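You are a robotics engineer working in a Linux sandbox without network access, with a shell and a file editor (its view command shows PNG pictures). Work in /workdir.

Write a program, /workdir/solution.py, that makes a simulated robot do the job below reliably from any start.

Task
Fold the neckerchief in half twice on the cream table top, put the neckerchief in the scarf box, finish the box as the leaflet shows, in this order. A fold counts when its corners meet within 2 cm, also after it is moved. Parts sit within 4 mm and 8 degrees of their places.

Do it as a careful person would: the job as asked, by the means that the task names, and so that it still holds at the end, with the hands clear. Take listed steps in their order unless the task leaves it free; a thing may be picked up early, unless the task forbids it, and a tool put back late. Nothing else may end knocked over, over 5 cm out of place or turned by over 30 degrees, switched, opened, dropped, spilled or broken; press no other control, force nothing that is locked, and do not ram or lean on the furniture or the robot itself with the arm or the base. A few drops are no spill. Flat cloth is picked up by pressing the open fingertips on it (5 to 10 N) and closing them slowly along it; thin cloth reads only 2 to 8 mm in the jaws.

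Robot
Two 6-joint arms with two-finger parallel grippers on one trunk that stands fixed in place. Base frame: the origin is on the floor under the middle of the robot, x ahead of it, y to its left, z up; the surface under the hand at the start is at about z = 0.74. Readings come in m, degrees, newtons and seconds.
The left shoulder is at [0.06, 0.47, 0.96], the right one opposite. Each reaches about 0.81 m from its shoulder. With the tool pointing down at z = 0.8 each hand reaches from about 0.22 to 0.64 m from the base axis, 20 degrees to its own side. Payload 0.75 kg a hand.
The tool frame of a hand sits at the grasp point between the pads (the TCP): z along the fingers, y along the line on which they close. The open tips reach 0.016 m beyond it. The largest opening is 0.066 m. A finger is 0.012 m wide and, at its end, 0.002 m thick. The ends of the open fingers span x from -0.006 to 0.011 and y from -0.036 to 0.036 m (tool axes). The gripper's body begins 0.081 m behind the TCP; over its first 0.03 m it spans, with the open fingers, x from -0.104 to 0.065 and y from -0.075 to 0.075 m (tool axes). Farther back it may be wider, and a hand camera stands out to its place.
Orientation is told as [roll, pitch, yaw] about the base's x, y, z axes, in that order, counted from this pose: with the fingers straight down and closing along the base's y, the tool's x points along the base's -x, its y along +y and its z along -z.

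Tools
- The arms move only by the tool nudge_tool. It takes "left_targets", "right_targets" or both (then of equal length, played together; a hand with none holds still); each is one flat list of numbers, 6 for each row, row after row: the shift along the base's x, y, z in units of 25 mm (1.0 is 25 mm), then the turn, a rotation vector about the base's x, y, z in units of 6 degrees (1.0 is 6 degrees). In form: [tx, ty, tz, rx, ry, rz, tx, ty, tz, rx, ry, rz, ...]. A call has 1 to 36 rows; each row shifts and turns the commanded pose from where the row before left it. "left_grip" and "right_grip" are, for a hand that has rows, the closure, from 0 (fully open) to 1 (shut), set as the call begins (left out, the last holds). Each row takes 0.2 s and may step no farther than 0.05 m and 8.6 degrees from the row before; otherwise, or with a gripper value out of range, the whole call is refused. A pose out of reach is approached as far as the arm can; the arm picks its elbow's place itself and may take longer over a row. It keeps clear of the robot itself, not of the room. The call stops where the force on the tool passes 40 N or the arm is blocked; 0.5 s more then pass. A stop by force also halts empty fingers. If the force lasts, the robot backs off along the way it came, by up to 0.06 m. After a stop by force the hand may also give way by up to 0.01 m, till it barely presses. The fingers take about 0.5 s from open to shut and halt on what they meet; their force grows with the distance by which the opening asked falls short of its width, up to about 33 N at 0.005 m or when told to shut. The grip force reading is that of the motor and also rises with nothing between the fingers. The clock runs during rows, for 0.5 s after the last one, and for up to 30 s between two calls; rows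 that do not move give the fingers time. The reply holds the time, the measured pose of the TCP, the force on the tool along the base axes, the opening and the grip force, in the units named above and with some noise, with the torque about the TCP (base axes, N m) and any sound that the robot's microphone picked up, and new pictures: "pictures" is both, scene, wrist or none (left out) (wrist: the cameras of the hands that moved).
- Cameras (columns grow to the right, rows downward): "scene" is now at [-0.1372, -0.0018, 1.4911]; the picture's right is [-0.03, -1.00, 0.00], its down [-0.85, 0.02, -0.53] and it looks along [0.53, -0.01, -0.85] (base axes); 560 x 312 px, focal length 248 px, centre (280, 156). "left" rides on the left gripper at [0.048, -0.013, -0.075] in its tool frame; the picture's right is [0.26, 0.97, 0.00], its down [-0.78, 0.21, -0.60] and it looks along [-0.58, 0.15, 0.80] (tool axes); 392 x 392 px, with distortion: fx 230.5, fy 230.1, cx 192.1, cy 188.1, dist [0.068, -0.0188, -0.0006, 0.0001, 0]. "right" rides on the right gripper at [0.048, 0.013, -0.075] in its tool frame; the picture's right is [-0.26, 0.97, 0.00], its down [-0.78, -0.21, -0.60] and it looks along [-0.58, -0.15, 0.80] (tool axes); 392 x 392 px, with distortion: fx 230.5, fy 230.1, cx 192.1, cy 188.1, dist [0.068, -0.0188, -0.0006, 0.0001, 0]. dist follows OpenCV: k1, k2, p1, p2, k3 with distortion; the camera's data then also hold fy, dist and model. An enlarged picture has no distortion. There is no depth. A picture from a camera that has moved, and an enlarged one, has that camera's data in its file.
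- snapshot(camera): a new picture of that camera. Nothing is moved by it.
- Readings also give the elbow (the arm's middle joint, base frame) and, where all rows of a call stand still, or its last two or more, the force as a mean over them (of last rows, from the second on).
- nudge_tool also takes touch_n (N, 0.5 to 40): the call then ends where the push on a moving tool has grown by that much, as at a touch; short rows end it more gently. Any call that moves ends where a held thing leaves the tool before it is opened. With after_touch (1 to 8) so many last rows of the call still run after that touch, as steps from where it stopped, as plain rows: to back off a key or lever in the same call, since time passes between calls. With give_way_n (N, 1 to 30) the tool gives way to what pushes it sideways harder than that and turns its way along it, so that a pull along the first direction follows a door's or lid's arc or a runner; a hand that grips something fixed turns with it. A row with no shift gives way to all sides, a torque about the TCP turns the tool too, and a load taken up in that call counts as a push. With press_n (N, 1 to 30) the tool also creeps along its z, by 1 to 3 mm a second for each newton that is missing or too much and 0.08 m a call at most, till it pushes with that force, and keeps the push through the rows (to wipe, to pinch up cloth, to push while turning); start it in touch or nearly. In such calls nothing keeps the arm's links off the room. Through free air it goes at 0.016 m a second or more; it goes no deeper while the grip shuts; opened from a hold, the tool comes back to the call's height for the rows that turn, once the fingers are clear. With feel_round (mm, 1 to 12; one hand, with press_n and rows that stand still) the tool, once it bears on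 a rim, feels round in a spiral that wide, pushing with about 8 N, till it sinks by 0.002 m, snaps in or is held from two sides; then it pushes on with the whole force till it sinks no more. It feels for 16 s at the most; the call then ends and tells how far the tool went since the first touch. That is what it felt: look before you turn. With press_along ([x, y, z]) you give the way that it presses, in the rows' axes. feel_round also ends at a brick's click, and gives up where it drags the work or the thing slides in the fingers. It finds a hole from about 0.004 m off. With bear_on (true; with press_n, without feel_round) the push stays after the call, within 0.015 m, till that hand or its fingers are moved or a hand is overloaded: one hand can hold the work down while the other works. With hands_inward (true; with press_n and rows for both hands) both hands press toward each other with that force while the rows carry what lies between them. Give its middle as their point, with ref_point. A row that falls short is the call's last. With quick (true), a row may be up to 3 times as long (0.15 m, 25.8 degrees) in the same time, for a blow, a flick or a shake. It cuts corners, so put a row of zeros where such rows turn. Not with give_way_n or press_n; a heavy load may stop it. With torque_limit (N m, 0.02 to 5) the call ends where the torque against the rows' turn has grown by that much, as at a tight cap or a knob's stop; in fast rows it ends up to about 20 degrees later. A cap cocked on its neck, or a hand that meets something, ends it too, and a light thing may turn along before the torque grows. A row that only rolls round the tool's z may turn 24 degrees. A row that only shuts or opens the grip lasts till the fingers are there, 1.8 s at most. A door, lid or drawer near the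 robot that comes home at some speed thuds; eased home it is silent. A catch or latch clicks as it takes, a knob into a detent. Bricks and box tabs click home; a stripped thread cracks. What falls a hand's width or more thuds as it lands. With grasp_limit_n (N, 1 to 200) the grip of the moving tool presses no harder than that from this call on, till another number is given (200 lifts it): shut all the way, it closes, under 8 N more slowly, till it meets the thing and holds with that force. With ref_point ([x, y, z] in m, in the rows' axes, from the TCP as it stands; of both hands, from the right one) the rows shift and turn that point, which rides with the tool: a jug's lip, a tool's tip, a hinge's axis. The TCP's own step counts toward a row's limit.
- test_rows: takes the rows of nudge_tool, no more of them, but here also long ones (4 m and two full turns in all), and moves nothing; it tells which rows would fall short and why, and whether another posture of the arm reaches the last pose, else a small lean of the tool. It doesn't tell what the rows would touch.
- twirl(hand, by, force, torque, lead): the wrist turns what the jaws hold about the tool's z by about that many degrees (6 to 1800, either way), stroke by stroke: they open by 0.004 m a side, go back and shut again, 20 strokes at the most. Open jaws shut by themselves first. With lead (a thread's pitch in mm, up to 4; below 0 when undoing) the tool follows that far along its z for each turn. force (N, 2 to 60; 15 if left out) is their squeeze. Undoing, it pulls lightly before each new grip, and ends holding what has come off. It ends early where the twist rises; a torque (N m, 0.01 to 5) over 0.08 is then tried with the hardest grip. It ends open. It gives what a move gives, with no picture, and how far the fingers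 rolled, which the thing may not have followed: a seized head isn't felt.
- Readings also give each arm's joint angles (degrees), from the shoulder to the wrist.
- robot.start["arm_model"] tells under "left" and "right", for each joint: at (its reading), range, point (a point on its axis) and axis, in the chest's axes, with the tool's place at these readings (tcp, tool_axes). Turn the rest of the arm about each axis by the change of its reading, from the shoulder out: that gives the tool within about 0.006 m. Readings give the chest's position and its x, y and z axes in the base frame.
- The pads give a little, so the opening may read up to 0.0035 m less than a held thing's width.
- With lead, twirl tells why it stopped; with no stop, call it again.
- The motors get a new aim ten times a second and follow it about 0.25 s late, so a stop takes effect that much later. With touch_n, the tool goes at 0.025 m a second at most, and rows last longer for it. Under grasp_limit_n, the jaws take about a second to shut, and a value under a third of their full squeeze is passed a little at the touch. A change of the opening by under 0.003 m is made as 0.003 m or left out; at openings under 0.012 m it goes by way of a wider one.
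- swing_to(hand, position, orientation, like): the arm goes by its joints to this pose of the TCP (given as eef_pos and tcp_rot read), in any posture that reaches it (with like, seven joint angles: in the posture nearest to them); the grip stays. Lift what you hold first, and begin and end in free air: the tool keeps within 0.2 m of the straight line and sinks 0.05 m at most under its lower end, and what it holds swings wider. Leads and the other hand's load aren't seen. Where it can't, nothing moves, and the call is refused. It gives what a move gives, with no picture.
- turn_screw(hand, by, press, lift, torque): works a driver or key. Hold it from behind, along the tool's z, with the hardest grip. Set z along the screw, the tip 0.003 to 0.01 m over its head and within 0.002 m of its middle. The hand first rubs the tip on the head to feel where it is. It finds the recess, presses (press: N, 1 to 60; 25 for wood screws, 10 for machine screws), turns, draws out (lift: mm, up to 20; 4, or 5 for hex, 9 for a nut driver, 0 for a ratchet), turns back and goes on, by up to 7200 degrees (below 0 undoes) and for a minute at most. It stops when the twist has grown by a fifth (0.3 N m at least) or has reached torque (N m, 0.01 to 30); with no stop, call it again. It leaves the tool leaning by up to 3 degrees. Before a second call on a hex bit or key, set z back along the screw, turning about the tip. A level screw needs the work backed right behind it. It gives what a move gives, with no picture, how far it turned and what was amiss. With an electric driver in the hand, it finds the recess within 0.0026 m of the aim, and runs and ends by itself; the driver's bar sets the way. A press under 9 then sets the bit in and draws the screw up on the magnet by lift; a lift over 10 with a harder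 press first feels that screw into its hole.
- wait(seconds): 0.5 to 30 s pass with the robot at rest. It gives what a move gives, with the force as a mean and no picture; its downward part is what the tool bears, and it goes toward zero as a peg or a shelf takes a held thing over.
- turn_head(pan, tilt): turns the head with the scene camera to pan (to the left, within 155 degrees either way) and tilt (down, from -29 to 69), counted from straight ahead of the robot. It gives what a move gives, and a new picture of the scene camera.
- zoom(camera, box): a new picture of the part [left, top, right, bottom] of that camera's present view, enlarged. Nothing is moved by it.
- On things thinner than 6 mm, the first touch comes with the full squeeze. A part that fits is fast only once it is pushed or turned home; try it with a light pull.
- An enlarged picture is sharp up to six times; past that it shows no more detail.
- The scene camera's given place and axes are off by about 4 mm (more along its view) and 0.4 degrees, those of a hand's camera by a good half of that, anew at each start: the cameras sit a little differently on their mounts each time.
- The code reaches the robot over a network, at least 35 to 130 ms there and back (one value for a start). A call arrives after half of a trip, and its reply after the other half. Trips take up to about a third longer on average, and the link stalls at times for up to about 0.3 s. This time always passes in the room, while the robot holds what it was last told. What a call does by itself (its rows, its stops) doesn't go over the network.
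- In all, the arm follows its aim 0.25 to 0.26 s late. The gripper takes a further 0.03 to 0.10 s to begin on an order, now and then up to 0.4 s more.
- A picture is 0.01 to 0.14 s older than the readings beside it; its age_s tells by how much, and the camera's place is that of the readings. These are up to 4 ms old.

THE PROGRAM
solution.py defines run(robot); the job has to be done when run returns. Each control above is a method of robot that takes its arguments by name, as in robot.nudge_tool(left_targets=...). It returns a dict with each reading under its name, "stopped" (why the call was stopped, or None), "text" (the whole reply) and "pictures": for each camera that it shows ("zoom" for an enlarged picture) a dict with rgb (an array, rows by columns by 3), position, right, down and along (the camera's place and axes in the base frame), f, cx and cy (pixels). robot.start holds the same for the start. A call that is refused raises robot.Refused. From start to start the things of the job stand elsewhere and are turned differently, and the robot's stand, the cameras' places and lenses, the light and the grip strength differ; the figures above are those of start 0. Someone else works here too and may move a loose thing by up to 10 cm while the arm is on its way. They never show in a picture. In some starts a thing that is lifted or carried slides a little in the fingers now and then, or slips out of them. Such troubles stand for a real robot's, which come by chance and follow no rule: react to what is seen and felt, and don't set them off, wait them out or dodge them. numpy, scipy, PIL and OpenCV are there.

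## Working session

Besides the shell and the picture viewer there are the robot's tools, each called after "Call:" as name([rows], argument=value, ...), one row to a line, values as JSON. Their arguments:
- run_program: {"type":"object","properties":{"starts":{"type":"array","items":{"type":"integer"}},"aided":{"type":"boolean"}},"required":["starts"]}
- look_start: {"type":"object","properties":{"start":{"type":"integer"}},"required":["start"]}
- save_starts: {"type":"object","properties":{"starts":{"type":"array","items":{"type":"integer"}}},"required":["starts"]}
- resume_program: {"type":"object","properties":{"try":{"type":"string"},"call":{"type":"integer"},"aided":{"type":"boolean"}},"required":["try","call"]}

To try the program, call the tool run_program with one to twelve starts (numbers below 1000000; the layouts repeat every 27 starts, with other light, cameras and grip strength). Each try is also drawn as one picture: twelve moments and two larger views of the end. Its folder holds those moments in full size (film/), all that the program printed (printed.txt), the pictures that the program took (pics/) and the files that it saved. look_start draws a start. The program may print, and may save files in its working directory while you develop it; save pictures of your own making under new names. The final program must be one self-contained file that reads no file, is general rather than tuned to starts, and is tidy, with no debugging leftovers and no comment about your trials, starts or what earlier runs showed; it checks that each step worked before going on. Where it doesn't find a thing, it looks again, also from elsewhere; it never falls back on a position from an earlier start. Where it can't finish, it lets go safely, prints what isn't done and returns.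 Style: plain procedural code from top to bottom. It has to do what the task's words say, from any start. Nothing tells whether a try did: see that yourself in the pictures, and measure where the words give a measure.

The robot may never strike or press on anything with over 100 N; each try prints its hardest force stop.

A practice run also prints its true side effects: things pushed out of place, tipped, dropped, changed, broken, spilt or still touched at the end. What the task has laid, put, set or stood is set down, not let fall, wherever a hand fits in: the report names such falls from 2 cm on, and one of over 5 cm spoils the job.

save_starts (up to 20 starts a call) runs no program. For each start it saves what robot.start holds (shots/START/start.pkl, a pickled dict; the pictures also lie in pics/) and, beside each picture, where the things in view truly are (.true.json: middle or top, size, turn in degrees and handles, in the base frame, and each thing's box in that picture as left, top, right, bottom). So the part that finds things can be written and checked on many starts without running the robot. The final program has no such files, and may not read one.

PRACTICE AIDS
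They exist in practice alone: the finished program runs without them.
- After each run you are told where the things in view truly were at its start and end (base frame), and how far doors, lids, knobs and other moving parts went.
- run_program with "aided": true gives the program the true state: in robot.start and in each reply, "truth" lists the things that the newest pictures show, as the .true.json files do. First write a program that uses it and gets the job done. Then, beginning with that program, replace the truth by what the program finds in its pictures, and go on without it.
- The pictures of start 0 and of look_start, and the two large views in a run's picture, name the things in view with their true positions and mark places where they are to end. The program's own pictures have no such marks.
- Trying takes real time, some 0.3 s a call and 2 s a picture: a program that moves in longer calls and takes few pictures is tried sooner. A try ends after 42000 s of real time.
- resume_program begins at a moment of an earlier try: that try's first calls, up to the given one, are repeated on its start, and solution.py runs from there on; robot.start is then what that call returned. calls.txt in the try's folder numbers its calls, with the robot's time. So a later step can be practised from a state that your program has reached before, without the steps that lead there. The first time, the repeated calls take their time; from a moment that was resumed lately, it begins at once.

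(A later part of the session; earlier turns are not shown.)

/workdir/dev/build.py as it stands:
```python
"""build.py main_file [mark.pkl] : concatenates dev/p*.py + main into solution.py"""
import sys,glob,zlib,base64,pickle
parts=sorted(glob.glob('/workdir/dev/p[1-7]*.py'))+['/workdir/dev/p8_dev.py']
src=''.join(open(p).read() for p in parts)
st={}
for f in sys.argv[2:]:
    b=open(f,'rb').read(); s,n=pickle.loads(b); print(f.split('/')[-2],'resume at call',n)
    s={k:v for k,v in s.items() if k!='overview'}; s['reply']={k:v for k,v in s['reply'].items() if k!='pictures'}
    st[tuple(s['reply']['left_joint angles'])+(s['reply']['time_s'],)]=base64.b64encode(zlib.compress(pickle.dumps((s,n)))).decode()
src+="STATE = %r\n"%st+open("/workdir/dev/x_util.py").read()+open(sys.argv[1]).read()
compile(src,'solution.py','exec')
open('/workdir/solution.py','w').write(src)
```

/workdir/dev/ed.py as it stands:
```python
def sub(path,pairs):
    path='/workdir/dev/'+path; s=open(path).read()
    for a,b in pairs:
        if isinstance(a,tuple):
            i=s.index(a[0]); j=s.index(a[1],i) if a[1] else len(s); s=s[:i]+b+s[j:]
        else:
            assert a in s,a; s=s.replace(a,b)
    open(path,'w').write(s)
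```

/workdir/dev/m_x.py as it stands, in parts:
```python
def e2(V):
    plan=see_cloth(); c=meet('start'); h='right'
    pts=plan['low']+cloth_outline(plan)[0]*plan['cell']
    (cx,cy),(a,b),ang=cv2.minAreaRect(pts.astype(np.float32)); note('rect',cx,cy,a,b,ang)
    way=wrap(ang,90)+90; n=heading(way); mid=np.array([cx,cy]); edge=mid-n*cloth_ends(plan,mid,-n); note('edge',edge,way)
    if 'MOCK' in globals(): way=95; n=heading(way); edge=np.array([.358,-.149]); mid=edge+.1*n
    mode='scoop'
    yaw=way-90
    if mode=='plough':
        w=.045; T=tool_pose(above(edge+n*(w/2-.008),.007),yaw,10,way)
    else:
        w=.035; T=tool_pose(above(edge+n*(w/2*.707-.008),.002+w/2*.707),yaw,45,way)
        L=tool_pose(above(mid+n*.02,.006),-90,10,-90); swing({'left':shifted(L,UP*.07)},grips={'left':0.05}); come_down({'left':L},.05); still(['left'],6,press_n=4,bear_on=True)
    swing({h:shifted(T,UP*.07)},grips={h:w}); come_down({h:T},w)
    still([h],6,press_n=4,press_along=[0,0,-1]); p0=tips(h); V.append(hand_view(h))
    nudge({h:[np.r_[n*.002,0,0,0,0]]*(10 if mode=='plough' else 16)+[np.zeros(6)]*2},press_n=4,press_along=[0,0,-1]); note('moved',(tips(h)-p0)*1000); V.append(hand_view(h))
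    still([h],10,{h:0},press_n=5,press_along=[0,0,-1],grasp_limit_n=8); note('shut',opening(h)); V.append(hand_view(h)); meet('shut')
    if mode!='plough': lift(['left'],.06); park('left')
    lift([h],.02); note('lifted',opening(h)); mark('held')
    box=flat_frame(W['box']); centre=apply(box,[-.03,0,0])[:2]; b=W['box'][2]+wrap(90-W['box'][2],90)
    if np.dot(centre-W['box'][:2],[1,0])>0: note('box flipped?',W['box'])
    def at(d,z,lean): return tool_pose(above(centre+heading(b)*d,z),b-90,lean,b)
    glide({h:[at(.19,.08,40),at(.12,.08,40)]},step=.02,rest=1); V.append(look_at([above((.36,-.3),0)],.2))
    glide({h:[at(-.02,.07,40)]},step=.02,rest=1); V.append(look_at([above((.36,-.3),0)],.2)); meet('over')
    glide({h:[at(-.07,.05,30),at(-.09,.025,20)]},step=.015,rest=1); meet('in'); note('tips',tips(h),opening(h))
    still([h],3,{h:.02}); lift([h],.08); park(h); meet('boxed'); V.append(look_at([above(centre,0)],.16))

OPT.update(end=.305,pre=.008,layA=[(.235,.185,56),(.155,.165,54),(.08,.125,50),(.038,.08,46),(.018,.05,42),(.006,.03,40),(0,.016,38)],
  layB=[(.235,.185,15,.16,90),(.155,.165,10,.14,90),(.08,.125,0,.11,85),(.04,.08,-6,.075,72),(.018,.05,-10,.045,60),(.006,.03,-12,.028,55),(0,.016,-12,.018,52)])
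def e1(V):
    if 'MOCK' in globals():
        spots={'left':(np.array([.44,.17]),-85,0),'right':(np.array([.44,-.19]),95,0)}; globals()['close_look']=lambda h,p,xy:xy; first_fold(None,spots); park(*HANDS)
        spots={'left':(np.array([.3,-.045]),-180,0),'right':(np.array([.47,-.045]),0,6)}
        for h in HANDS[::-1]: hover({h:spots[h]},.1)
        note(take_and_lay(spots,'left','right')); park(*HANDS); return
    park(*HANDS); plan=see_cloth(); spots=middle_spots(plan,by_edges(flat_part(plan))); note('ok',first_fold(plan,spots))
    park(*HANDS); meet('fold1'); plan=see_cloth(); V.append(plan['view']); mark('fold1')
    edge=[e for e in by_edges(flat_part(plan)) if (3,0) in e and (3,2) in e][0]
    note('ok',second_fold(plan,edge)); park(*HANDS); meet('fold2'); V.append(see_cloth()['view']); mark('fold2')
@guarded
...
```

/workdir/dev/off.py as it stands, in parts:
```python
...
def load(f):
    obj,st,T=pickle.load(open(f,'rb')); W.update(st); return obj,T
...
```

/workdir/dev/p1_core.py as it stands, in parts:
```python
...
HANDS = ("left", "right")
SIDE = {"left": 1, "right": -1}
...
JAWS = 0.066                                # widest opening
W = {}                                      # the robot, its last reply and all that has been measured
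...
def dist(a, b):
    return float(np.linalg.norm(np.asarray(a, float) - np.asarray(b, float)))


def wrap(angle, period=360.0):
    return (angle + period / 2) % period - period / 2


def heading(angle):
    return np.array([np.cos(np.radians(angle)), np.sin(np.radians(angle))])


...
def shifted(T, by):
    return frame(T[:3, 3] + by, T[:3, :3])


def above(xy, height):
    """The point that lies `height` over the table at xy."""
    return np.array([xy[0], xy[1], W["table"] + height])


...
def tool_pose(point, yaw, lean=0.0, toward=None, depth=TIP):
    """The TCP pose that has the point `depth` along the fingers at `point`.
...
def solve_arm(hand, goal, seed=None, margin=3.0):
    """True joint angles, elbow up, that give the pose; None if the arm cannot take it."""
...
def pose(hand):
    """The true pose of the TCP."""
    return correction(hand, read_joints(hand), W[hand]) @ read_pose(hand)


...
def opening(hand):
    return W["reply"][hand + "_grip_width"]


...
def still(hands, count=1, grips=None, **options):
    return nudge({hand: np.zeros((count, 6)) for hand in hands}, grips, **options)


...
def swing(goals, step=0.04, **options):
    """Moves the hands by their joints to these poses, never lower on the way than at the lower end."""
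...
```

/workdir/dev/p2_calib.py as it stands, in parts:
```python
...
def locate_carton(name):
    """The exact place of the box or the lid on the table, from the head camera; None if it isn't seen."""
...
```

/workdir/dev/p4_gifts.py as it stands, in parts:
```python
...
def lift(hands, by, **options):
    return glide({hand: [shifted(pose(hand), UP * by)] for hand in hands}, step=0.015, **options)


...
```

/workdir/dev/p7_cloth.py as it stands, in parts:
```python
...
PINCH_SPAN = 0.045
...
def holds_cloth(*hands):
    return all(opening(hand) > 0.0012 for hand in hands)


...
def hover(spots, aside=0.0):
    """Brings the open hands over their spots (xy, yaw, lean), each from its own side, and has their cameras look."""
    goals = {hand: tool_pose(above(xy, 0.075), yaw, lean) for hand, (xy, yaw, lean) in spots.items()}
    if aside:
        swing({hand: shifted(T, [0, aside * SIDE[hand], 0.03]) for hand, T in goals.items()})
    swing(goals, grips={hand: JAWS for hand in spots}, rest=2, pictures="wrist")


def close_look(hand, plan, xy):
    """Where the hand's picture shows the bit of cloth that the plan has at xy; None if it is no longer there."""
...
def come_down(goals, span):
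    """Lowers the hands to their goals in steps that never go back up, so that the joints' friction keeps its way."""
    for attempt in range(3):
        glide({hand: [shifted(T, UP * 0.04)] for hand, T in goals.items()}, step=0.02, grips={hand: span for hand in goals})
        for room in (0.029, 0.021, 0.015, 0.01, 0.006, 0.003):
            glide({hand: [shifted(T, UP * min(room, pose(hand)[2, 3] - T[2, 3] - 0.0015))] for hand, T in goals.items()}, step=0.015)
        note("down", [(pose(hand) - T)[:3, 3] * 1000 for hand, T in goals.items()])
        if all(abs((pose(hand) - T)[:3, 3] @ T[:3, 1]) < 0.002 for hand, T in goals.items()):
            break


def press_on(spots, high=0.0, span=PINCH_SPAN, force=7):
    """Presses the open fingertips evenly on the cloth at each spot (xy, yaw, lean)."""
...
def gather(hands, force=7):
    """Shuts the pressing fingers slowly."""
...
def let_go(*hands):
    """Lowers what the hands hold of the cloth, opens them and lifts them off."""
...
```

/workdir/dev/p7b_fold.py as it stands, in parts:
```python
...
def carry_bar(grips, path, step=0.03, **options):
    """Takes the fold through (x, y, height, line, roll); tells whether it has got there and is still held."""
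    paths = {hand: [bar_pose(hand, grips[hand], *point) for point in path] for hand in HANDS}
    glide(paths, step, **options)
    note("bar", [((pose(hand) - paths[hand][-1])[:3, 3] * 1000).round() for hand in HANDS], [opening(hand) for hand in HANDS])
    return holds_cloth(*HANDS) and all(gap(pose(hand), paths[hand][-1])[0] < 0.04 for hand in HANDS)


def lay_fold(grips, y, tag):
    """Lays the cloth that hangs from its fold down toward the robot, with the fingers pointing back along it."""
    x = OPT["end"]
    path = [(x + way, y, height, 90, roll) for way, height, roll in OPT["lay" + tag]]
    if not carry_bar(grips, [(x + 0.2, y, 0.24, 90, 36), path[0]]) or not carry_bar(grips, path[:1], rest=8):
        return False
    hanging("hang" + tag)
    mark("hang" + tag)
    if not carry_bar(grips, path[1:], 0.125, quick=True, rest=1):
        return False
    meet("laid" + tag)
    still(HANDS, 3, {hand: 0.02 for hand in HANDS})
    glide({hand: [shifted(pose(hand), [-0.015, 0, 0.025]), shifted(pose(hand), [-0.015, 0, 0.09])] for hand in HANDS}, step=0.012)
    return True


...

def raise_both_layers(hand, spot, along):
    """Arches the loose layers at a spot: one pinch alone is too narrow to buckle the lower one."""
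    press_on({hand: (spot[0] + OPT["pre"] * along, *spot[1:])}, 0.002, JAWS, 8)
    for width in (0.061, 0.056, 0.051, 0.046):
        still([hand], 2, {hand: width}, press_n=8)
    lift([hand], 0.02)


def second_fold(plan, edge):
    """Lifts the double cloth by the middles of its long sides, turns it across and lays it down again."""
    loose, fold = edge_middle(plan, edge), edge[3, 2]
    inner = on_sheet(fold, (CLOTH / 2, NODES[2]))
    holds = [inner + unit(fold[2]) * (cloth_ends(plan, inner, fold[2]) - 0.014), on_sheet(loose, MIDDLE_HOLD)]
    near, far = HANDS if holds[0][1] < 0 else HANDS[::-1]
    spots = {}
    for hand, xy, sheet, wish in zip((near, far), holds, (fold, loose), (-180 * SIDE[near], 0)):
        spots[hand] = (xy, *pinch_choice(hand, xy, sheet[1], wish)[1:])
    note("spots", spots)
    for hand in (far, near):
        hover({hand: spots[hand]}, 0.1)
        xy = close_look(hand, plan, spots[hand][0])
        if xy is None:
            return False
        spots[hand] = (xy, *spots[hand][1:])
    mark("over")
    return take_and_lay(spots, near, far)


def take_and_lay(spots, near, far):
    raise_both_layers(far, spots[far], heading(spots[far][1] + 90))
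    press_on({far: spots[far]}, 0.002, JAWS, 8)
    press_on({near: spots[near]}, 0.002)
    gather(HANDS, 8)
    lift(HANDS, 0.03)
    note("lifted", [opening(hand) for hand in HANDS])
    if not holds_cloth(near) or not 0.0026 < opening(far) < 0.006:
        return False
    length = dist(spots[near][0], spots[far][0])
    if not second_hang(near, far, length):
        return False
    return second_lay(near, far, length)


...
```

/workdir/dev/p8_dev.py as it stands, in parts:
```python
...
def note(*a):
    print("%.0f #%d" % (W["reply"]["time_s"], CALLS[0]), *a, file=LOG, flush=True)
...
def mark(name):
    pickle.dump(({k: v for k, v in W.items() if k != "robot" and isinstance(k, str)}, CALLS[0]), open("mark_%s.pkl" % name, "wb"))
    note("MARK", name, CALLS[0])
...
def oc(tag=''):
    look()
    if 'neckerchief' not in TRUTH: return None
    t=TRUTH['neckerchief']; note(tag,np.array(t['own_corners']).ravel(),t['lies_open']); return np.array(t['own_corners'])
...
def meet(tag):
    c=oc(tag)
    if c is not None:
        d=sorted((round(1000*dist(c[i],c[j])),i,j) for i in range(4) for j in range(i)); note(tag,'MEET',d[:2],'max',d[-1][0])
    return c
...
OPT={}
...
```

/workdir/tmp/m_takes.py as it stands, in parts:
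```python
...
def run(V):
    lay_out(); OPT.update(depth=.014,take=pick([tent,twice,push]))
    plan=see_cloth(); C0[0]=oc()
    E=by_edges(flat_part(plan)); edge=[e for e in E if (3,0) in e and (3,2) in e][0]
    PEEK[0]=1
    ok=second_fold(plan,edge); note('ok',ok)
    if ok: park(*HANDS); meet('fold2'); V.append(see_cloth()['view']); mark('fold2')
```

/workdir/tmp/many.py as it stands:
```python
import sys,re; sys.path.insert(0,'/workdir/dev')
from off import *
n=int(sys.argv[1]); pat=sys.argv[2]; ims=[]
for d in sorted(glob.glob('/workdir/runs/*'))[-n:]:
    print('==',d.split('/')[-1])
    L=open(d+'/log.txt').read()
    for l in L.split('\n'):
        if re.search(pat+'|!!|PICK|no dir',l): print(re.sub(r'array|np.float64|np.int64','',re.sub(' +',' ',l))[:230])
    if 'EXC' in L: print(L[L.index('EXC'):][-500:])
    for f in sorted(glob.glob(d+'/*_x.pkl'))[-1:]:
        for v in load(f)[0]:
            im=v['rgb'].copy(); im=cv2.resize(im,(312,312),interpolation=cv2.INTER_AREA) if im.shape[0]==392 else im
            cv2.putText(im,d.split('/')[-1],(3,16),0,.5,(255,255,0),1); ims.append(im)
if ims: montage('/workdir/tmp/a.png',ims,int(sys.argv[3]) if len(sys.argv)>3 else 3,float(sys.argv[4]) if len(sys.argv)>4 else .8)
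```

```bash
cd /workdir; cat > tmp/t2.py <<'E'
import sys; sys.path.insert(0,'/workdir/dev')
from off import *
s,n=pickle.load(open('/workdir/runs/067_start19/mark_fold2.pkl','rb')); W.update(s); print(W['box'])
for yaw in (0,180):
 for y,z in ((-.14,.03),(-.245,.08),(-.315,.08),(-.455,.07),(-.525,.025)):
  q=None; row=[]
  for r in range(0,91,10):
    q=solve_arm('right',tool_pose(above((.36,y),z),yaw,r,90),q,-3)
    if q is None: break
    row.append((r,np.degrees(q[2:]).round().astype(int).tolist()))
  print(yaw,y,row[::2],r)
E
python3 tmp/t2.py
```

```text
[ 0.38  -0.425  0.   ]
0 -0.14 [(0, [96, 0, 51, 48]), (20, [109, 29, 32, 18]), (40, [119, 79, 33, -37]), (60, [122, 104, 53, -68]), (80, [119, 110, 76, -81])] 90
0 -0.245 [(0, [113, 0, 50, 38]), (20, [122, 29, 38, 5]), (40, [129, 65, 42, -36]), (60, [131, 84, 59, -63]), (80, [128, 91, 79, -78])] 90
0 -0.315 [(0, [121, 0, 47, 28]), (20, [128, 30, 40, -7]), (40, [132, 59, 48, -43]), (60, [132, 73, 64, -65]), (80, [127, 78, 82, -78])] 90
0 -0.455 [(0, [131, 0, 42, 4]), (20, [130, 27, 46, -31]), (40, [127, 44, 60, -53]), (60, [122, 51, 75, -66]), (80, [115, 56, 91, -74])] 90
0 -0.525 [(0, [131, 0, 33, -9]), (20, [127, 27, 44, -44]), (40, [120, 38, 61, -61]), (60, [111, 44, 78, -69]), (80, [101, 48, 95, -73])] 90
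180 -0.14 [(0, [96, 0, 51, -132]), (20, [109, 29, 32, -162])] 30
180 -0.245 [(0, [113, 0, 50, -142]), (20, [122, 29, 38, -175])] 30
180 -0.315 [(0, [121, 0, 47, -152])] 20
180 -0.455 [(0, [131, 0, 42, -176])] 10
180 -0.525 [(0, [131, 0, 33, 171]), (20, [127, 27, 44, 136]), (40, [120, 38, 61, 119]), (60, [111, 44, 78, 111]), (80, [101, 48, 95, 107])] 90
```

```bash
cd /workdir; python3 - <<'E'
import pickle,glob
for f in ['runs/037_start3/mark_cal.pkl','runs/046_start19/mark_pass1.pkl','runs/046_start4/mark_pass1.pkl']+glob.glob('runs/046_start19/mark_[cP]*.pkl'):
    s,n=pickle.load(open(f,'rb')); print(f,s['box'],s['lid'])
E
grep -n 'W\["box"\] *=\|W\[name\] *=\|W\["lid"\] *=' dev/p*.py; sed -n 14,62p dev/p2_calib.py; sed -n 197,220p dev/p2_calib.py
```

```text
runs/037_start3/mark_cal.pkl [ 0.392507   -0.38329927  0.1204895 ] [ 0.39188237  0.4586098  87.32828414]
runs/046_start19/mark_pass1.pkl [ 0.38  -0.425  0.   ] [ 0.41334586  0.38181007 10.46276624]
runs/046_start4/mark_pass1.pkl [ 0.39392614 -0.28445897 -0.0076885 ] [0.43730559 0.50084425 5.70687072]
runs/046_start19/mark_cal.pkl [ 0.38800422 -0.43641761 -0.00680908] [ 0.41334586  0.38181007 10.46276624]
runs/046_start19/mark_clear.pkl [ 0.38  -0.425  0.   ] [ 0.41334586  0.38181007 10.46276624]
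runs/046_start19/mark_PC.pkl [ 0.38  -0.425  0.   ] [ 0.41334586  0.38181007 10.46276624]
dev/p2_calib.py:190:                W[name] = place
dev/p3_see.py:95:            W[name] = place
dev/p4_gifts.py:316:        W["box"] = box
dev/p5_lid.py:169:            W["box"] = box
def find_carton(name, view):
    """The rough place (x, y, yaw of the long side) of the box or the lid, or None."""
    half, cell, low = SHAPES[name][0, :2], 0.005, np.array([0.0, -1.0])
    rgb, seen = plan_of(view, low, (0.95, 1.0), SHAPES[name][-1, 2], cell)
    dark = navy(view, rgb) if name == "lid" else np.clip(-colour(view, rgb, 0.5)[2] - 0.2, 0, 1)
    dark = np.where(seen, dark, 0.3).astype(np.float32)
    grid = np.stack(np.mgrid[-48:49, -48:49], -1) * cell
    best = (0.45, None)
    for yaw in range(-90, 90, 3):
        out = (abs(grid @ np.array([heading(yaw), heading(yaw + 90)]).T) - half).max(-1)
        around = (out > 0.012) & (out < 0.025) if name == "lid" else (out > 0.02) & (out < 0.03)
        parts = ([(out < -0.003, 1.0), (around, -1.0)] if name == "lid" else
                 [((out > -0.008) & (out < 0.002), 1.0), (out < -0.03, -1.0), (around, -0.3)])
        pattern = sum(weight * part / part.sum() for part, weight in parts).astype(np.float32)
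        score = cv2.filter2D(dark, -1, pattern)
        at = np.unravel_index(score.argmax(), score.shape)
        if score[at] > best[0]:
            best = score[at], np.r_[low + np.array(at) * cell, yaw]
    return best[1]


def outline_edges(view, corners, reach, T=None):
    """Points where the picture steps from navy to light, sought within `reach` pixels of a block's outline.

    Each row: the edge's two corners, the share of the way between them, the pixel and the outward normal.
    """
    T = view["T"] if T is None else T
    if "edges" not in view:
        red, blue, _ = colour(view)
        view["edges"] = blue - red, view["rgb"] @ np.array([0.6, 0.4, 0.0]) / W[view["camera"]]["tint"][1]
    blueness, lightness = view["edges"]
    local = (corners - T[:3, 3]) @ T[:3, :3]
    hull = ConvexHull(local[:, :2] / np.maximum(local[:, 2:], 1e-3), qhull_options="QJ").vertices
    share, along = np.linspace(0.04, 0.96, 24)[:, None], np.arange(-reach - 3, reach + 3.01, 0.5)
    found = []
    for a, b in zip(hull, np.roll(hull, -1)):
        if dist(corners[a], corners[b]) < 0.1:
            continue
        points = corners[a] * (1 - share) + corners[b] * share
        pixels = project(view, points, T)
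        tangent = project(view, points + 1e-3 * (corners[b] - corners[a]), T) - pixels
        normal = tangent[:, ::-1] * [1, -1] / np.maximum(np.linalg.norm(tangent, axis=1, keepdims=True), 1e-9)
        lines = pixels[:, None] + normal[:, None] * along[:, None]
        blue, light, inside = sample(blueness, lines), sample(lightness, lines), in_picture(view, lines)
        fits = (light[:, :-12] < 0.6 * light[:, 12:]) & (abs(blue[:, 12:]) < 0.25) & (light[:, 12:] > 0.4)
        if view["camera"] != "scene":       # the black fingers are no carton
            fits &= blue[:, :-12] > 0.3
        rise = (light[:, 7:-5] - light[:, 5:-7]) * (fits & inside[:, :-12] & inside[:, 12:])
        for i in np.flatnonzero(rise.max(1) > 0.06):
            goals = {hand: tour[k] for hand, tour in tours.items() if k < len(tour)}
            swing(goals, rest=3, pictures="wrist", grips={hand: JAWS for hand in goals})
            for hand in goals:
                view, name = hand_view(hand), target[hand]
                if k == 0:
                    learn_tint(view)
                edges = match_outline(view, carton_corners(name, W[name]))
                if edges is not None:
                    views.append((view, name, edges))
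                    seen[hand] += 1
        park(*HANDS)
        again = {name: locate_carton(name)[0] for name in SHAPES}
        if any(place is None or dist(place[:2], W[name][:2]) > 0.002 for name, place in again.items()):
            continue
        if min(seen.values()) < 5:
            continue
        miss, count = adjust(views)
        note("calibrated", seen, miss, count)
        if miss < 0.4 and count > 500:
            lay_out()
            return
    raise Trouble("the box and the lid were not seen clearly")
```

```bash
cd /workdir; sed -n 62,118p dev/p2_calib.py; sed -n 84,123p dev/p3_see.py
```

```text
        for i in np.flatnonzero(rise.max(1) > 0.06):
            j = rise[i].argmax() + 6
            profile = light[i, j - 5:j + 6]
            profile = np.clip((profile - profile[0]) / max(profile[-1] - profile[0], 0.05), -0.3, 1.3)
            edge = along[j + 5] - (profile[1:] + profile[:-1]).sum() / 4
            found.append([a, b, share[i, 0], *(pixels[i] + normal[i] * edge), *normal[i]])
    return np.array(found).reshape(-1, 7)


def edge_misses(view, corners, edges, T=None):
    points = corners[edges[:, 0].astype(int)] * (1 - edges[:, 2:3]) + corners[edges[:, 1].astype(int)] * edges[:, 2:3]
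    return ((project(view, points, T) - edges[:, 3:5]) * edges[:, 5:]).sum(1)


def carton_corners(name, place, table=None):
    return apply(flat_frame(place, 0.0 if table is None else table - W["table"]), SHAPES[name])


def locate_carton(name):
    """The exact place of the box or the lid on the table, from the head camera; None if it isn't seen."""
    place = find_carton(name, look())
    if place is None:
        return None, None
    view = look_at(carton_corners(name, place), 0.04)
    for reach in (25, 12, 5, 3):
        edges = outline_edges(view, carton_corners(name, place), reach)
        if len(edges) < 30:
            return None, None
        place = least_squares(lambda p: edge_misses(view, carton_corners(name, p), edges), place,
                              loss="soft_l1", f_scale=reach / 8, x_scale=[1e-3, 1e-3, 0.3]).x
    return place, view


def nudged(T, x):
    return T @ frame(x[3:], turn(x[:3]))


def match_outline(view, corners):
    """Edge points of a block in a hand's picture whose camera place is only roughly known."""
    x, spread = np.zeros(6), np.array([0.05] * 3 + [0.01] * 3)
    for reach in (35, 25, 15, 8, 4, 3):
        edges = outline_edges(view, corners, reach, nudged(view["T"], x))
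        if len(edges) < 20:
            return None
        x = least_squares(lambda x: np.r_[edge_misses(view, corners, edges, nudged(view["T"], x)),
                                          x / spread * reach / 8], x, loss="soft_l1", f_scale=reach / 10).x
    return edges if np.median(abs(edge_misses(view, corners, edges, nudged(view["T"], x)))) < 0.4 else None


def aimed_pose(hand, target, yaw, lean, distance):
    """A pose whose camera, from that distance, has the target in the part of its picture that the fingers leave free."""
    R = tool_pose(np.zeros(3), yaw, lean)[:3, :3]
    sight = R @ unit([-0.35, 0.09 * SIDE[hand], 0.98])
    return frame(target - distance * sight - R @ [0.048, -0.013 * SIDE[hand], -0.075], R)


def survey_poses(hand, target):
    """The y of the middle of the free part of the table, between the box and the lid."""
    return W["middle"]


def survey():
    """With the hands out of the way: notes where the box, the lid, the cloth and the gifts are."""
    park(*HANDS)
    look()
    for name in ("lid", "box"):
        place = find_carton(name, W["overview"])
        if place is not None and dist(place[:2], W[name][:2]) > 0.012 and (name == "lid" or dist(W["lid"][:2], W["box"][:2]) > 0.25):
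            W[name] = place
    y = table_middle()
    found, cloth = {}, []
    for side in (1, -1):
        view = look_at([above((x, y + side * across), 0.0) for x in (0.22, 0.8) for across in (-0.03, 0.68)])
        for name in GIFTS:
            for score, xy, _ in gift_patches(view, name):
                if 0.17 < xy[0] < 0.85 and abs(xy[1] - y) < 0.72:
                    on_lid = dist(xy, W["lid"][:2]) < 0.2 and clearance([above(xy, 0.0)], carton_blocks("lid")) < 0.01
                    found.setdefault(name, []).append((score + 2 * on_lid + 8 * max(xy[0] - 0.78, 0), tuple(xy)))
        rgb, seen = plan_of(view, (0.2, y - 0.7), (0.8, y + 0.7), 0.01, 0.005)
        cloth.append(seen & cloth_red(view, rgb))
    W["gifts"] = {name: np.array(min(places)[1]) for name, places in found.items() if min(places)[0] < 2.9}
    cover = cv2.resize((cloth[0] | cloth[1]).astype(np.float32), None, fx=0.25, fy=0.25, interpolation=cv2.INTER_AREA)
    W["cloth"] = np.argwhere(cover > 0.2) * 0.02 + [0.208, y - 0.692]


def cloth_red(view, rgb=None):
    red, blue, _ = colour(view, rgb, 0.6)
    return (red > 0.58) & (blue > -0.08)


def gift_in(view, name, near, within, height=0.0):
    """The place of the gift as this picture shows it within some distance of `near`, or None."""
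    fits = [fit_gift(view, GIFTS[name][0], xy, pixels, height) for _, xy, pixels in gift_patches(view, name)[:3]
            if dist(xy, near[:2]) < within + height]
    place, miss = min(fits, key=lambda fit: fit[1], default=(None, 9))
    note("gift_in", name, view["camera"], place, "%.2f" % miss)
    return place if miss < 1.3 else None
```

```bash
cd /workdir; cat > tmp/e.py <<'E'
import sys; sys.path.insert(0,'/workdir/dev')
from ed import sub
sub('p3_see.py',[('''            W[name] = place
''','''            place = locate_carton(name)[0]
            W[name] = W[name] if place is None else place
''')])
sub('m_x.py',[("b=W['box'][2]+wrap(90-W['box'][2],90)","b=90+wrap(W['box'][2],90)"),("h='right'\n","h='right'; W['box']=np.array([.388,-.4364,0])\n")])
E
python3 tmp/e.py; python3 dev/build.py dev/m_x.py runs/046_start19/mark_pass1.pkl runs/067_start19/mark_fold2.pkl;  python3 dev/mock.py runs/067_start19/mark_fold2.pkl
```

```text
046_start19 resume at call 145
067_start19 resume at call 250
ok
```

Call:
resume_program(try="046_start19", call=145, aided=true)

```text
start 19: the program ran to its end; ended at 396 s after 85 calls; force stops 0; side effects: neckerchief is still touched; picture: runs/075_start19/film.png
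truly, at the start (base frame, m): neckerchief middle [0.389, -0.093, 0.758], its own corners [[0.377, -0.002, 0.741], [0.346, -0.112, 0.741], [0.334, -0.251, 0.741], [0.467, -0.023, 0.741]], 25% lying open; cream table top top [0.56, -0.05, 0.74], turned -90.0 degrees; scarf box top [0.359, -0.435, 0.744], turned -90.0 degrees; scarf box lid middle [0.416, 0.382, 0.766], turned -80.0 degrees; scent bottle middle [0.715, 0.47, 0.756], turned -85.0 degrees; cedar block middle [0.382, 0.162, 0.755], turned -165.0 degrees; ring case middle [0.647, 0.144, 0.755], turned 137.0 degrees; guest soap middle [0.582, -0.187, 0.754], turned -100.0 degrees; lip balm middle [0.594, -0.357, 0.754], turned -74.0 degrees; scarf box middle [0.39, -0.435, 0.76], turned -90.0 degrees
truly, at the end (base frame, m): neckerchief middle [0.492, 0.141, 0.812], its own corners [[0.497, 0.214, 0.742], [0.537, 0.221, 0.741], [0.546, 0.101, 0.741], [0.537, 0.11, 0.741]], 11% lying open; cream table top top [0.56, -0.05, 0.74], turned -90.0 degrees; scarf box top [0.359, -0.435, 0.744], turned -90.0 degrees; scarf box lid middle [0.416, 0.382, 0.766], turned -80.0 degrees; scent bottle middle [0.715, 0.47, 0.756], turned -85.0 degrees; cedar block middle [0.305, 0.549, 0.755], turned -90.0 degrees; ring case middle [0.622, 0.473, 0.755], turned -180.0 degrees; guest soap middle [0.601, -0.411, 0.754], turned -90.0 degrees; lip balm middle [0.596, -0.464, 0.754], turned -91.0 degrees; scarf box middle [0.39, -0.435, 0.76], turned -90.0 degrees; leaflet middle [0.754, -0.485, 0.873], turned -81.0 degrees
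```

Call:
resume_program(try="067_start19", call=250, aided=true)

```text
start 19: the program ran to its end; ended at 480 s after 45 calls; force stops 0; side effects: none; picture: runs/076_start19/film.png
truly, at the start (base frame, m): neckerchief middle [0.389, -0.093, 0.758], its own corners [[0.377, -0.002, 0.741], [0.346, -0.112, 0.741], [0.334, -0.251, 0.741], [0.467, -0.023, 0.741]], 25% lying open; cream table top top [0.56, -0.05, 0.74], turned -90.0 degrees; scarf box top [0.359, -0.435, 0.744], turned -90.0 degrees; scarf box lid middle [0.416, 0.382, 0.766], turned -80.0 degrees; scent bottle middle [0.715, 0.47, 0.756], turned -85.0 degrees; cedar block middle [0.382, 0.162, 0.755], turned -165.0 degrees; ring case middle [0.647, 0.144, 0.755], turned 137.0 degrees; guest soap middle [0.582, -0.187, 0.754], turned -100.0 degrees; lip balm middle [0.594, -0.357, 0.754], turned -74.0 degrees; scarf box middle [0.39, -0.435, 0.76], turned -90.0 degrees
truly, at the end (base frame, m): neckerchief middle [0.36, -0.465, 0.748], its own corners [[0.266, -0.383, 0.747], [0.263, -0.388, 0.746], [0.272, -0.357, 0.745], [0.265, -0.377, 0.745]], 26% lying open; cream table top top [0.56, -0.05, 0.74], turned -90.0 degrees; scarf box top [0.359, -0.435, 0.744], turned -90.0 degrees; scarf box lid middle [0.416, 0.382, 0.766], turned -80.0 degrees; scent bottle middle [0.715, 0.47, 0.756], turned -85.0 degrees; cedar block middle [0.305, 0.549, 0.755], turned -90.0 degrees; ring case middle [0.622, 0.473, 0.755], turned -180.0 degrees; guest soap middle [0.601, -0.411, 0.754], turned -90.0 degrees; lip balm middle [0.596, -0.464, 0.754], turned -91.0 degrees; scarf box middle [0.39, -0.435, 0.76], turned -90.0 degrees
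```

```bash
cd /workdir; python3 tmp/many.py 2 'hang|MEET|bar|ok|lifted|spots|pinched|over|boxed|upB|in ' 4 .8
```

```text
== 075_start19
285 #149 close look left [-2.203 0.226] 0.06
285 #149 close look right [-1.707 -0.768] 0.04
300 #159 pinched [('left', 0.0021), ('right', 0.0038)]
302 #160 lifted [0.002, 0.0022]
305 #161 bar [([ 7., -7., 2.]), ([6., 8., 4.])] [0.002, 0.0022]
307 #162 bar [([-1., 2., 13.]), ([-0., -5., 11.])] [0.0021, 0.0022]
309 #163 bar [([-1., 2., -3.]), ([-1., -1., -2.])] [0.0021, 0.0022]
309 #164 hangA left [0 1] [([ 11.148, 9.686, -177.238]), ([ 34.148, 11.686, -168.238])]
309 #164 hangA right [3 2] [([ 13.789, -10.523, -171.675]), ([ 8.789, -4.523, -180.675])]
309 #164 MARK hangA 164
309 #165 !! nudge_tool None ["right hand out of reach, approached as far as the arm can: row 5 (row 5: the arm would meet the robot's body; short by 0.008 m and 1.0 degrees)"]
311 #165 bar [([ 8., -4., 20.]), ([13., 0., 27.])] [0.0021, 0.0021]
311 #166 laidA MEET [(7, 1, 0), (9, 3, 2)] max 392
313 #168 !! nudge_tool None ["left hand out of reach, approached as far as the arm can: row 1 (row 1: the arm would meet the robot's body; short by 0.004 m and 0.0 degrees)", "right hand out of reach, approached as far as the arm 
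313 #168 ok True
313 #169 !! nudge_tool None ["right hand out of reach, approached as far as the arm can: row 1 (row 1: the arm would meet the robot's body; short by 0.015 m and 0.0 degrees)"]
320 #171 fold1 MEET [(7, 1, 0), (9, 3, 2)] max 392
320 #172 spots {'left': (([ 0.311, -0.049]), -179.73839727757502, (0)), 'right': (([ 0.476, -0.049]), 0.5651284321806713, (6))}
328 #174 close look right [-0.721 -0.2 ] 0.01
335 #176 close look left [-8.616 2.652] 0.03
335 #176 MARK over 176
335 #177 !! nudge_tool None ['right hand out of reach, approached as far as the arm can: row 2 (row 2: the arm would meet the other arm; short by 0.01 m and 0.0 degrees)']
336 #178 !! nudge_tool None ['right hand out of reach, approached as far as the arm can: row 1 (row 1: the arm would meet the other arm; short by 0.01 m and 0.0 degrees)']
337 #179 !! nudge_tool None ['right hand out of reach, approached as far as the arm can: row 1 (row 1: the arm would meet the other arm; short by 0.014 m and 0.0 degrees)']
338 #180 !! nudge_tool None ['right hand out of reach, approached as far as the arm can: row 1 (row 1: the arm would meet the other arm; short by 0.01 m and 0.0 degrees)']
339 #181 !! nudge_tool None ['right hand out of reach, approached as far as the arm can: row 1 (row 1: the arm would meet the other arm; short by 0.013 m and 0.0 degrees)']
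340 #182 !! nudge_tool None ['right hand out of reach, approached as far as the arm can: row 1 (row 1: the arm would meet the other arm; short by 0.015 m and 0.0 degrees)']
340 #183 !! nudge_tool None ['right hand out of reach, approached as far as the arm can: row 1 (row 1: the arm would meet the other arm; short by 0.011 m and 0.0 degrees)']
341 #184 !! nudge_tool None ['right hand out of reach, approached as far as the arm can: row 1 (row 1: the arm would meet the other arm; short by 0.009 m and 0.0 degrees)']
342 #185 !! nudge_tool None ['right hand out of reach, approached as far as the arm can: row 1 (row 1: the arm would meet the other arm; short by 0.01 m and 0.0 degrees)']
343 #186 !! nudge_tool None ['right hand out of reach, approached as far as the arm can: row 1 (row 1: the arm would meet the other arm; short by 0.013 m and 0.0 degrees)']
344 #187 !! nudge_tool None ['right hand out of reach, approached as far as the arm can: row 1 (row 1: the arm would meet the other arm; short by 0.011 m and 0.0 degrees)']
344 #188 !! nudge_tool None ['right hand out of reach, approached as far as the arm can: row 1 (row 1: the arm would meet the other arm; short by 0.011 m and 0.0 degrees)']
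345 #189 !! nudge_tool None ['right hand out of reach, approached as far as the arm can: row 1 (row 1: the arm would meet the other arm; short by 0.015 m and 0.0 degrees)']
346 #190 !! nudge_tool None ['right hand out of reach, approached as far as the arm can: row 1 (row 1: the arm would meet the other arm; short by 0.01 m and 0.0 degrees)']
347 #191 !! nudge_tool None ['right hand out of reach, approached as far as the arm can: row 1 (row 1: the arm would meet the other arm; short by 0.009 m and 0.0 degrees)']
348 #192 !! nudge_tool None ['right hand out of reach, approached as far as the arm can: row 1 (row 1: the arm would meet the other arm; short by 0.009 m and 0.0 degrees)']
348 #193 !! nudge_tool None ['right hand out of reach, approached as far as the arm can: row 1 (row 1: the arm would meet the other arm; short by 0.014 m and 0.0 degrees)']
349 #194 !! nudge_tool None ['right hand out of reach, approached as far as the arm can: row 1 (row 1: the arm would meet the other arm; short by 0.011 m and 0.0 degrees)']
350 #195 !! nudge_tool None ['right hand out of reach, approached as far as the arm can: row 1 (row 1: the arm would meet the other arm; short by 0.015 m and 0.0 degrees)']
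351 #196 !! nudge_tool None ['right hand out of reach, approached as far as the arm can: row 1 (row 1: the arm would meet the other arm; short by 0.014 m and 0.0 degrees)']
352 #197 !! nudge_tool None ['right hand out of reach, approached as far as the arm can: row 1 (row 1: the arm would meet the other arm; short by 0.017 m and 0.0 degrees)']
352 #198 !! nudge_tool None ["right hand out of reach, approached as far as the arm can: row 1 (row 1: the arm would meet the robot's body; short by 0.0 m and 0.0 degrees)"]
353 #199 !! nudge_tool None ["right hand out of reach, approached as far as the arm can: row 1 (row 1: the arm would meet the robot's body; short by 0.0 m and 0.0 degrees)"]
354 #200 !! nudge_tool None ["right hand out of reach, approached as far as the arm can: row 1 (row 1: the arm would meet the robot's body; short by 0.0 m and 0.0 degrees)"]
356 #202 !! nudge_tool None ["right hand out of reach, approached as far as the arm can: row 1 (row 1: the arm would meet the robot's body; short by 0.0 m and 0.0 degrees)"]
357 #203 !! nudge_tool None ["right hand out of reach, approached as far as the arm can: row 1 (row 1: the arm would meet the robot's body; short by 0.0 m and 0.0 degrees)"]
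363 #208 !! nudge_tool None ['right hand out of reach, approached as far as the arm can: row 2 (row 2: the arm would meet the other arm; short by 0.007 m and 1.0 degrees)']
364 #209 !! nudge_tool None ['right hand out of reach, approached as far as the arm can: row 1 (row 1: the arm would meet the other arm; short by 0.009 m and 0.0 degrees)']
365 #210 !! nudge_tool None ['right hand out of reach, approached as far as the arm can: row 1 (row 1: the arm would meet the other arm; short by 0.013 m and 0.0 degrees)']
366 #211 !! nudge_tool None ['right hand out of reach, approached as far as the arm can: row 1 (row 1: the arm would meet the other arm; short by 0.007 m and 0.0 degrees)']
369 #213 !! nudge_tool None ["right hand out of reach, approached as far as the arm can: row 1 (row 1: the arm would meet the robot's body; short by 0.0 m and 0.0 degrees)"]
390 #225 pinched [('left', 0.0045), ('right', 0.0125)]
391 #226 lifted [0.0043, 0.0113]
391 #226 ok False
393 #228 !! nudge_tool stopped in row 7 (right hand): the held thing left the tool; the commanded pose is now the measured one []
395 #229 fold2 MEET [(13, 3, 2), (41, 1, 0)] max 123
== 076_start19
420 #254 start MEET [(2, 1, 0), (18, 2, 0)] max 38
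455 #278 shut MEET [(1, 1, 0), (18, 2, 0)] max 37
466 #282 lifted 0.0029
472 #287 over [ 0.263 -0.337 0.746 0.261 -0.342 0.746 0.269 -0.314 0.755 0.262 -0.332 0.746] 0.22
472 #287 over MEET [(5, 1, 0), (5, 3, 0)] max 30
474 #289 in [ 0.266 -0.383 0.747 0.263 -0.388 0.746 0.272 -0.357 0.745 0.265 -0.377 0.745] 0.24
474 #289 in MEET [(6, 1, 0), (6, 3, 0)] max 32
480 #294 boxed [ 0.266 -0.383 0.747 0.263 -0.388 0.746 0.272 -0.357 0.745 0.265 -0.377 0.745] 0.26
480 #294 boxed MEET [(6, 1, 0), (6, 3, 0)] max 32
```

View /workdir/tmp/a.png

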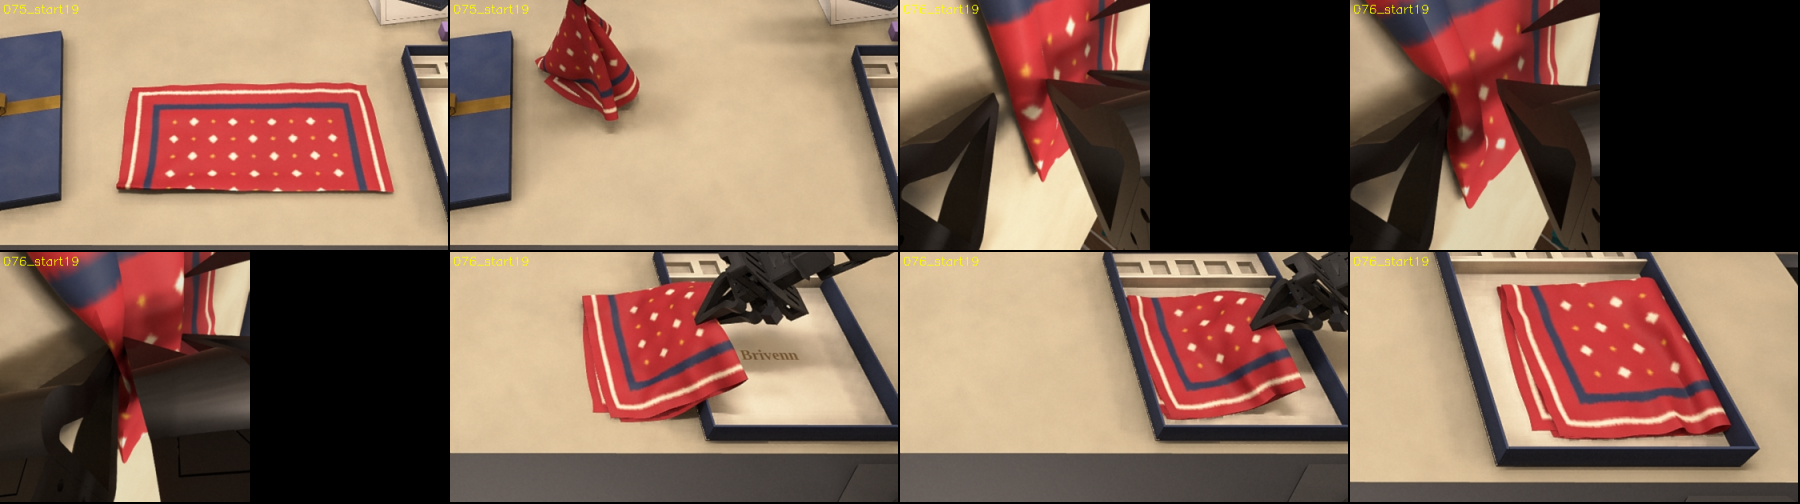

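```bash
cd /workdir
cp dev/m_x.py tmp/m_carry.py; sed -i "s/if re.search(pat+'|!!|PICK|no dir',l)/if re.search(pat+'|!!|PICK|no dir',l) and not ('!!' in l and (bang:=globals().get('bang',0)+1)>4)/" tmp/many.py
grep -h "DRAWN\|part\|pressed\|pinched\|stuck\|middle\|close" runs/065_start19/log.txt | cut -c1-170; for r in 055 057 058 059 060; do echo $r; grep -h "DRAWN\|pressed\|pinched\|lifted" runs/${r}*/log.txt | tail -4 | cut -c1-170; done; grep -h "fold1" runs/057*/log.txt | cut -c1-200
```

```text
321 #173 middle [0.    0.46  0.486 0.337 1.249]
331 #175 close look left [-5.     2.076] 0.05
337 #177 close look right [-5.363 -0.334] 0.02
359 #200 pressed [array([ 0.694, -0.176, -0.329])]
364 #206 DRAWN part [ -7. -15.  -8. -15.  -2.   4.  -2.   5.]
364 #207 part 0.0451
376 #217 pressed [array([ 2.739, -3.109, -0.083])]
386 #227 pressed [array([1.347, 0.805, 2.419])]
393 #229 pinched [('left', 0.0032), ('right', 0.0038)]
393 #232 DRAWN closed [-12. -37. -15. -39.   4.  18.   1.  29.]
055
411 #227 pressed [array([ 2.897, -2.316, -1.743])]
420 #229 pinched [('left', array([ 2.932, -1.134, -2.038]), 0.0454)]
422 #230 lifted [0.0235]
422 #231 DRAWN 0.054 9 [0. 0. 0. 0.] 0.0235
057
304 #160 lifted [0.0021, 0.0021]
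347 #182 pressed [array([ 1.192, -6.25 ,  0.423]), array([2.379, 5.   , 2.813])]
359 #188 pinched [('left', array([ 5.079, -7.045, -0.272]), 0.0125), ('right', array([5.663, 7.431, 2.395]), 0.0111)]
361 #191 lifted [0.0118, 0.0106]
058
346 #184 pressed [array([-0.381, -0.671, -0.299]), array([2.158, 3.882, 2.402])]
358 #190 pinched [('left', array([ 2.354, -1.336, -0.291]), 0.0119), ('right', array([5.11 , 5.782, 2.364]), 0.0036)]
360 #193 lifted [0.0106, 0.0036]
059
346 #184 pressed [array([ 0.879, -2.105, -0.428]), array([4.415, 4.722, 2.497])]
358 #190 pinched [('left', array([ 5.754, -4.723, -0.59 ]), 0.0021), ('right', array([7.868, 9.305, 2.512]), 0.0049)]
360 #193 lifted [0.002, 0.0035]
360 #194 lifted [ 0.295  0.138  0.741  0.299  0.144  0.741  0.291 -0.22   0.741  0.276 -0.196  0.741] 0.45
060
346 #184 pressed [array([ 1.856, -2.622, -0.059]), array([2.616, 4.479, 2.5  ])]
357 #189 pinched [('left', array([ 3.932, -3.26 , -0.475]), 0.0022), ('right', array([6.134, 6.222, 2.36 ]), 0.0043)]
359 #192 lifted [0.0022, 0.0042]
359 #193 lifted [ 0.311  0.148  0.741  0.313  0.152  0.741  0.293 -0.225  0.741  0.273 -0.198  0.741] 0.46
321 #169 fold1 [ 0.297  0.159  0.741  0.299  0.16   0.741  0.281 -0.229  0.741  0.274 -0.222  0.741] 0.5
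321 #169 fold1 MEET [(2, 1, 0), (10, 3, 2)] max 389
321 #169 MARK fold1 169
```

```bash
cd /workdir; cat > tmp/e.py <<'E'
import sys; sys.path.insert(0,'/workdir/dev')
from ed import sub
sub('p7b_fold.py',[('''    meet("laid" + tag)
''','''    carry_bar(grips, [(x - 0.02, y, 0.014, 90, 18), (x - 0.045, y, 0.014, 90, 0)], 0.015)
    meet("laid" + tag)
'''),('[shifted(pose(hand), [-0.015, 0, 0.025]), shifted(pose(hand), [-0.015, 0, 0.09])]','[shifted(pose(hand), [-0.015, 0, 0.01]), shifted(pose(hand), [-0.01, 0, 0.09])]'),
(('def raise_both_layers','def second_fold'),'''def raise_both_layers(hand, spot, along):
    """Arches the loose layers at a spot: one pinch alone is too narrow to buckle the lower one."""
    for offset, widths in OPT["pre"]:
        press_on({hand: (spot[0] + offset * along, *spot[1:])}, 0.002, JAWS, 8)
        for width in widths:
            still([hand], 2, {hand: width}, press_n=8)
        lift([hand], 0.02)
        drawn("pre")


'''),
(('    for hand in (far, near):\n        hover','    length = dist(spots'),'''    C0[0] = oc()  # DEV
    for hand in (near, far):
        hover({hand: spots[hand]}, 0.1)
        xy = close_look(hand, plan, spots[hand][0])
        if xy is None:
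            return False
        spots[hand] = (xy, *spots[hand][1:])
        if hand == near:
            swing({near: shifted(pose(near), [0, 0.17 * SIDE[near], 0.02])})
    W["spots"] = spots, near, far, C0[0]  # DEV
    mark("over")
    return take_and_lay(spots, near, far)


def take_and_lay(spots, near, far):
    raise_both_layers(far, spots[far], heading(spots[far][1] + 90))
    hover(spots)
    press_on(spots, 0.002, {near: PINCH_SPAN, far: JAWS}, 8)
    gather(HANDS, 8)
    drawn("closed")
    lift(HANDS, 0.03)
    note("lifted", [opening(hand) for hand in HANDS])
    if not holds_cloth(near) or not 0.0026 < opening(far) < 0.006:
        return False
''')])
sub('p7_cloth.py',[('grips={hand: span for hand in goals})','grips=span if isinstance(span, dict) else dict.fromkeys(goals, span))')])
sub('m_x.py',[('end=.305,pre=.008','end=.32,pre=[(.008,(.061,.056,.051)),(-.008,(.061,.056,.051))]'),('(0,.016,38)]','(0,.016,36)]'),("'left':(np.array([.3,-.045])","'left':(np.array([.27,-.045])"),("np.array([.47,-.045]),0,6)","np.array([.44,-.045]),0,0)"),
("note('ok',second_fold(plan,edge)); park","ok=second_fold(plan,edge); note('ok',ok)\n    if not ok: let_go(*HANDS)\n    park")])
E
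python3 tmp/e.py; cat >> dev/p8_dev.py <<'E'
C0=[None]
def drawn(tag):
    c=oc()
    if c is not None and C0[0] is not None: note('DRAWN',tag,((c-C0[0])[:,1]*1000).round())
E
python3 dev/build.py dev/m_x.py runs/046_start19/mark_pass1.pkl; python3 dev/mock.py runs/046_start19/mark_pass1.pkl
```

```text
046_start19 resume at call 145
ok
```

Call:
resume_program(try="046_start19", call=145, aided=true)

```text
start 19: the program ran to its end; ended at 423 s after 89 calls; force stops 0; side effects: none; picture: runs/077_start19/film.png
truly, at the start (base frame, m): neckerchief middle [0.389, -0.093, 0.758], its own corners [[0.377, -0.002, 0.741], [0.346, -0.112, 0.741], [0.334, -0.251, 0.741], [0.467, -0.023, 0.741]], 25% lying open; cream table top top [0.56, -0.05, 0.74], turned -90.0 degrees; scarf box top [0.359, -0.435, 0.744], turned -90.0 degrees; scarf box lid middle [0.416, 0.382, 0.766], turned -80.0 degrees; scent bottle middle [0.715, 0.47, 0.756], turned -85.0 degrees; cedar block middle [0.382, 0.162, 0.755], turned -165.0 degrees; ring case middle [0.647, 0.144, 0.755], turned 137.0 degrees; guest soap middle [0.582, -0.187, 0.754], turned -100.0 degrees; lip balm middle [0.594, -0.357, 0.754], turned -74.0 degrees; scarf box middle [0.39, -0.435, 0.76], turned -90.0 degrees
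truly, at the end (base frame, m): neckerchief middle [0.362, -0.039, 0.744], its own corners [[0.45, 0.064, 0.744], [0.466, 0.048, 0.742], [0.464, 0.032, 0.741], [0.457, 0.035, 0.741]], 27% lying open; cream table top top [0.56, -0.05, 0.74], turned -90.0 degrees; scarf box top [0.359, -0.435, 0.744], turned -90.0 degrees; scarf box lid middle [0.416, 0.382, 0.766], turned -80.0 degrees; scent bottle middle [0.715, 0.47, 0.756], turned -85.0 degrees; cedar block middle [0.305, 0.549, 0.755], turned -90.0 degrees; ring case middle [0.622, 0.473, 0.755], turned -180.0 degrees; guest soap middle [0.601, -0.411, 0.754], turned -90.0 degrees; lip balm middle [0.596, -0.464, 0.754], turned -91.0 degrees; scarf box middle [0.39, -0.435, 0.76], turned -90.0 degrees
```

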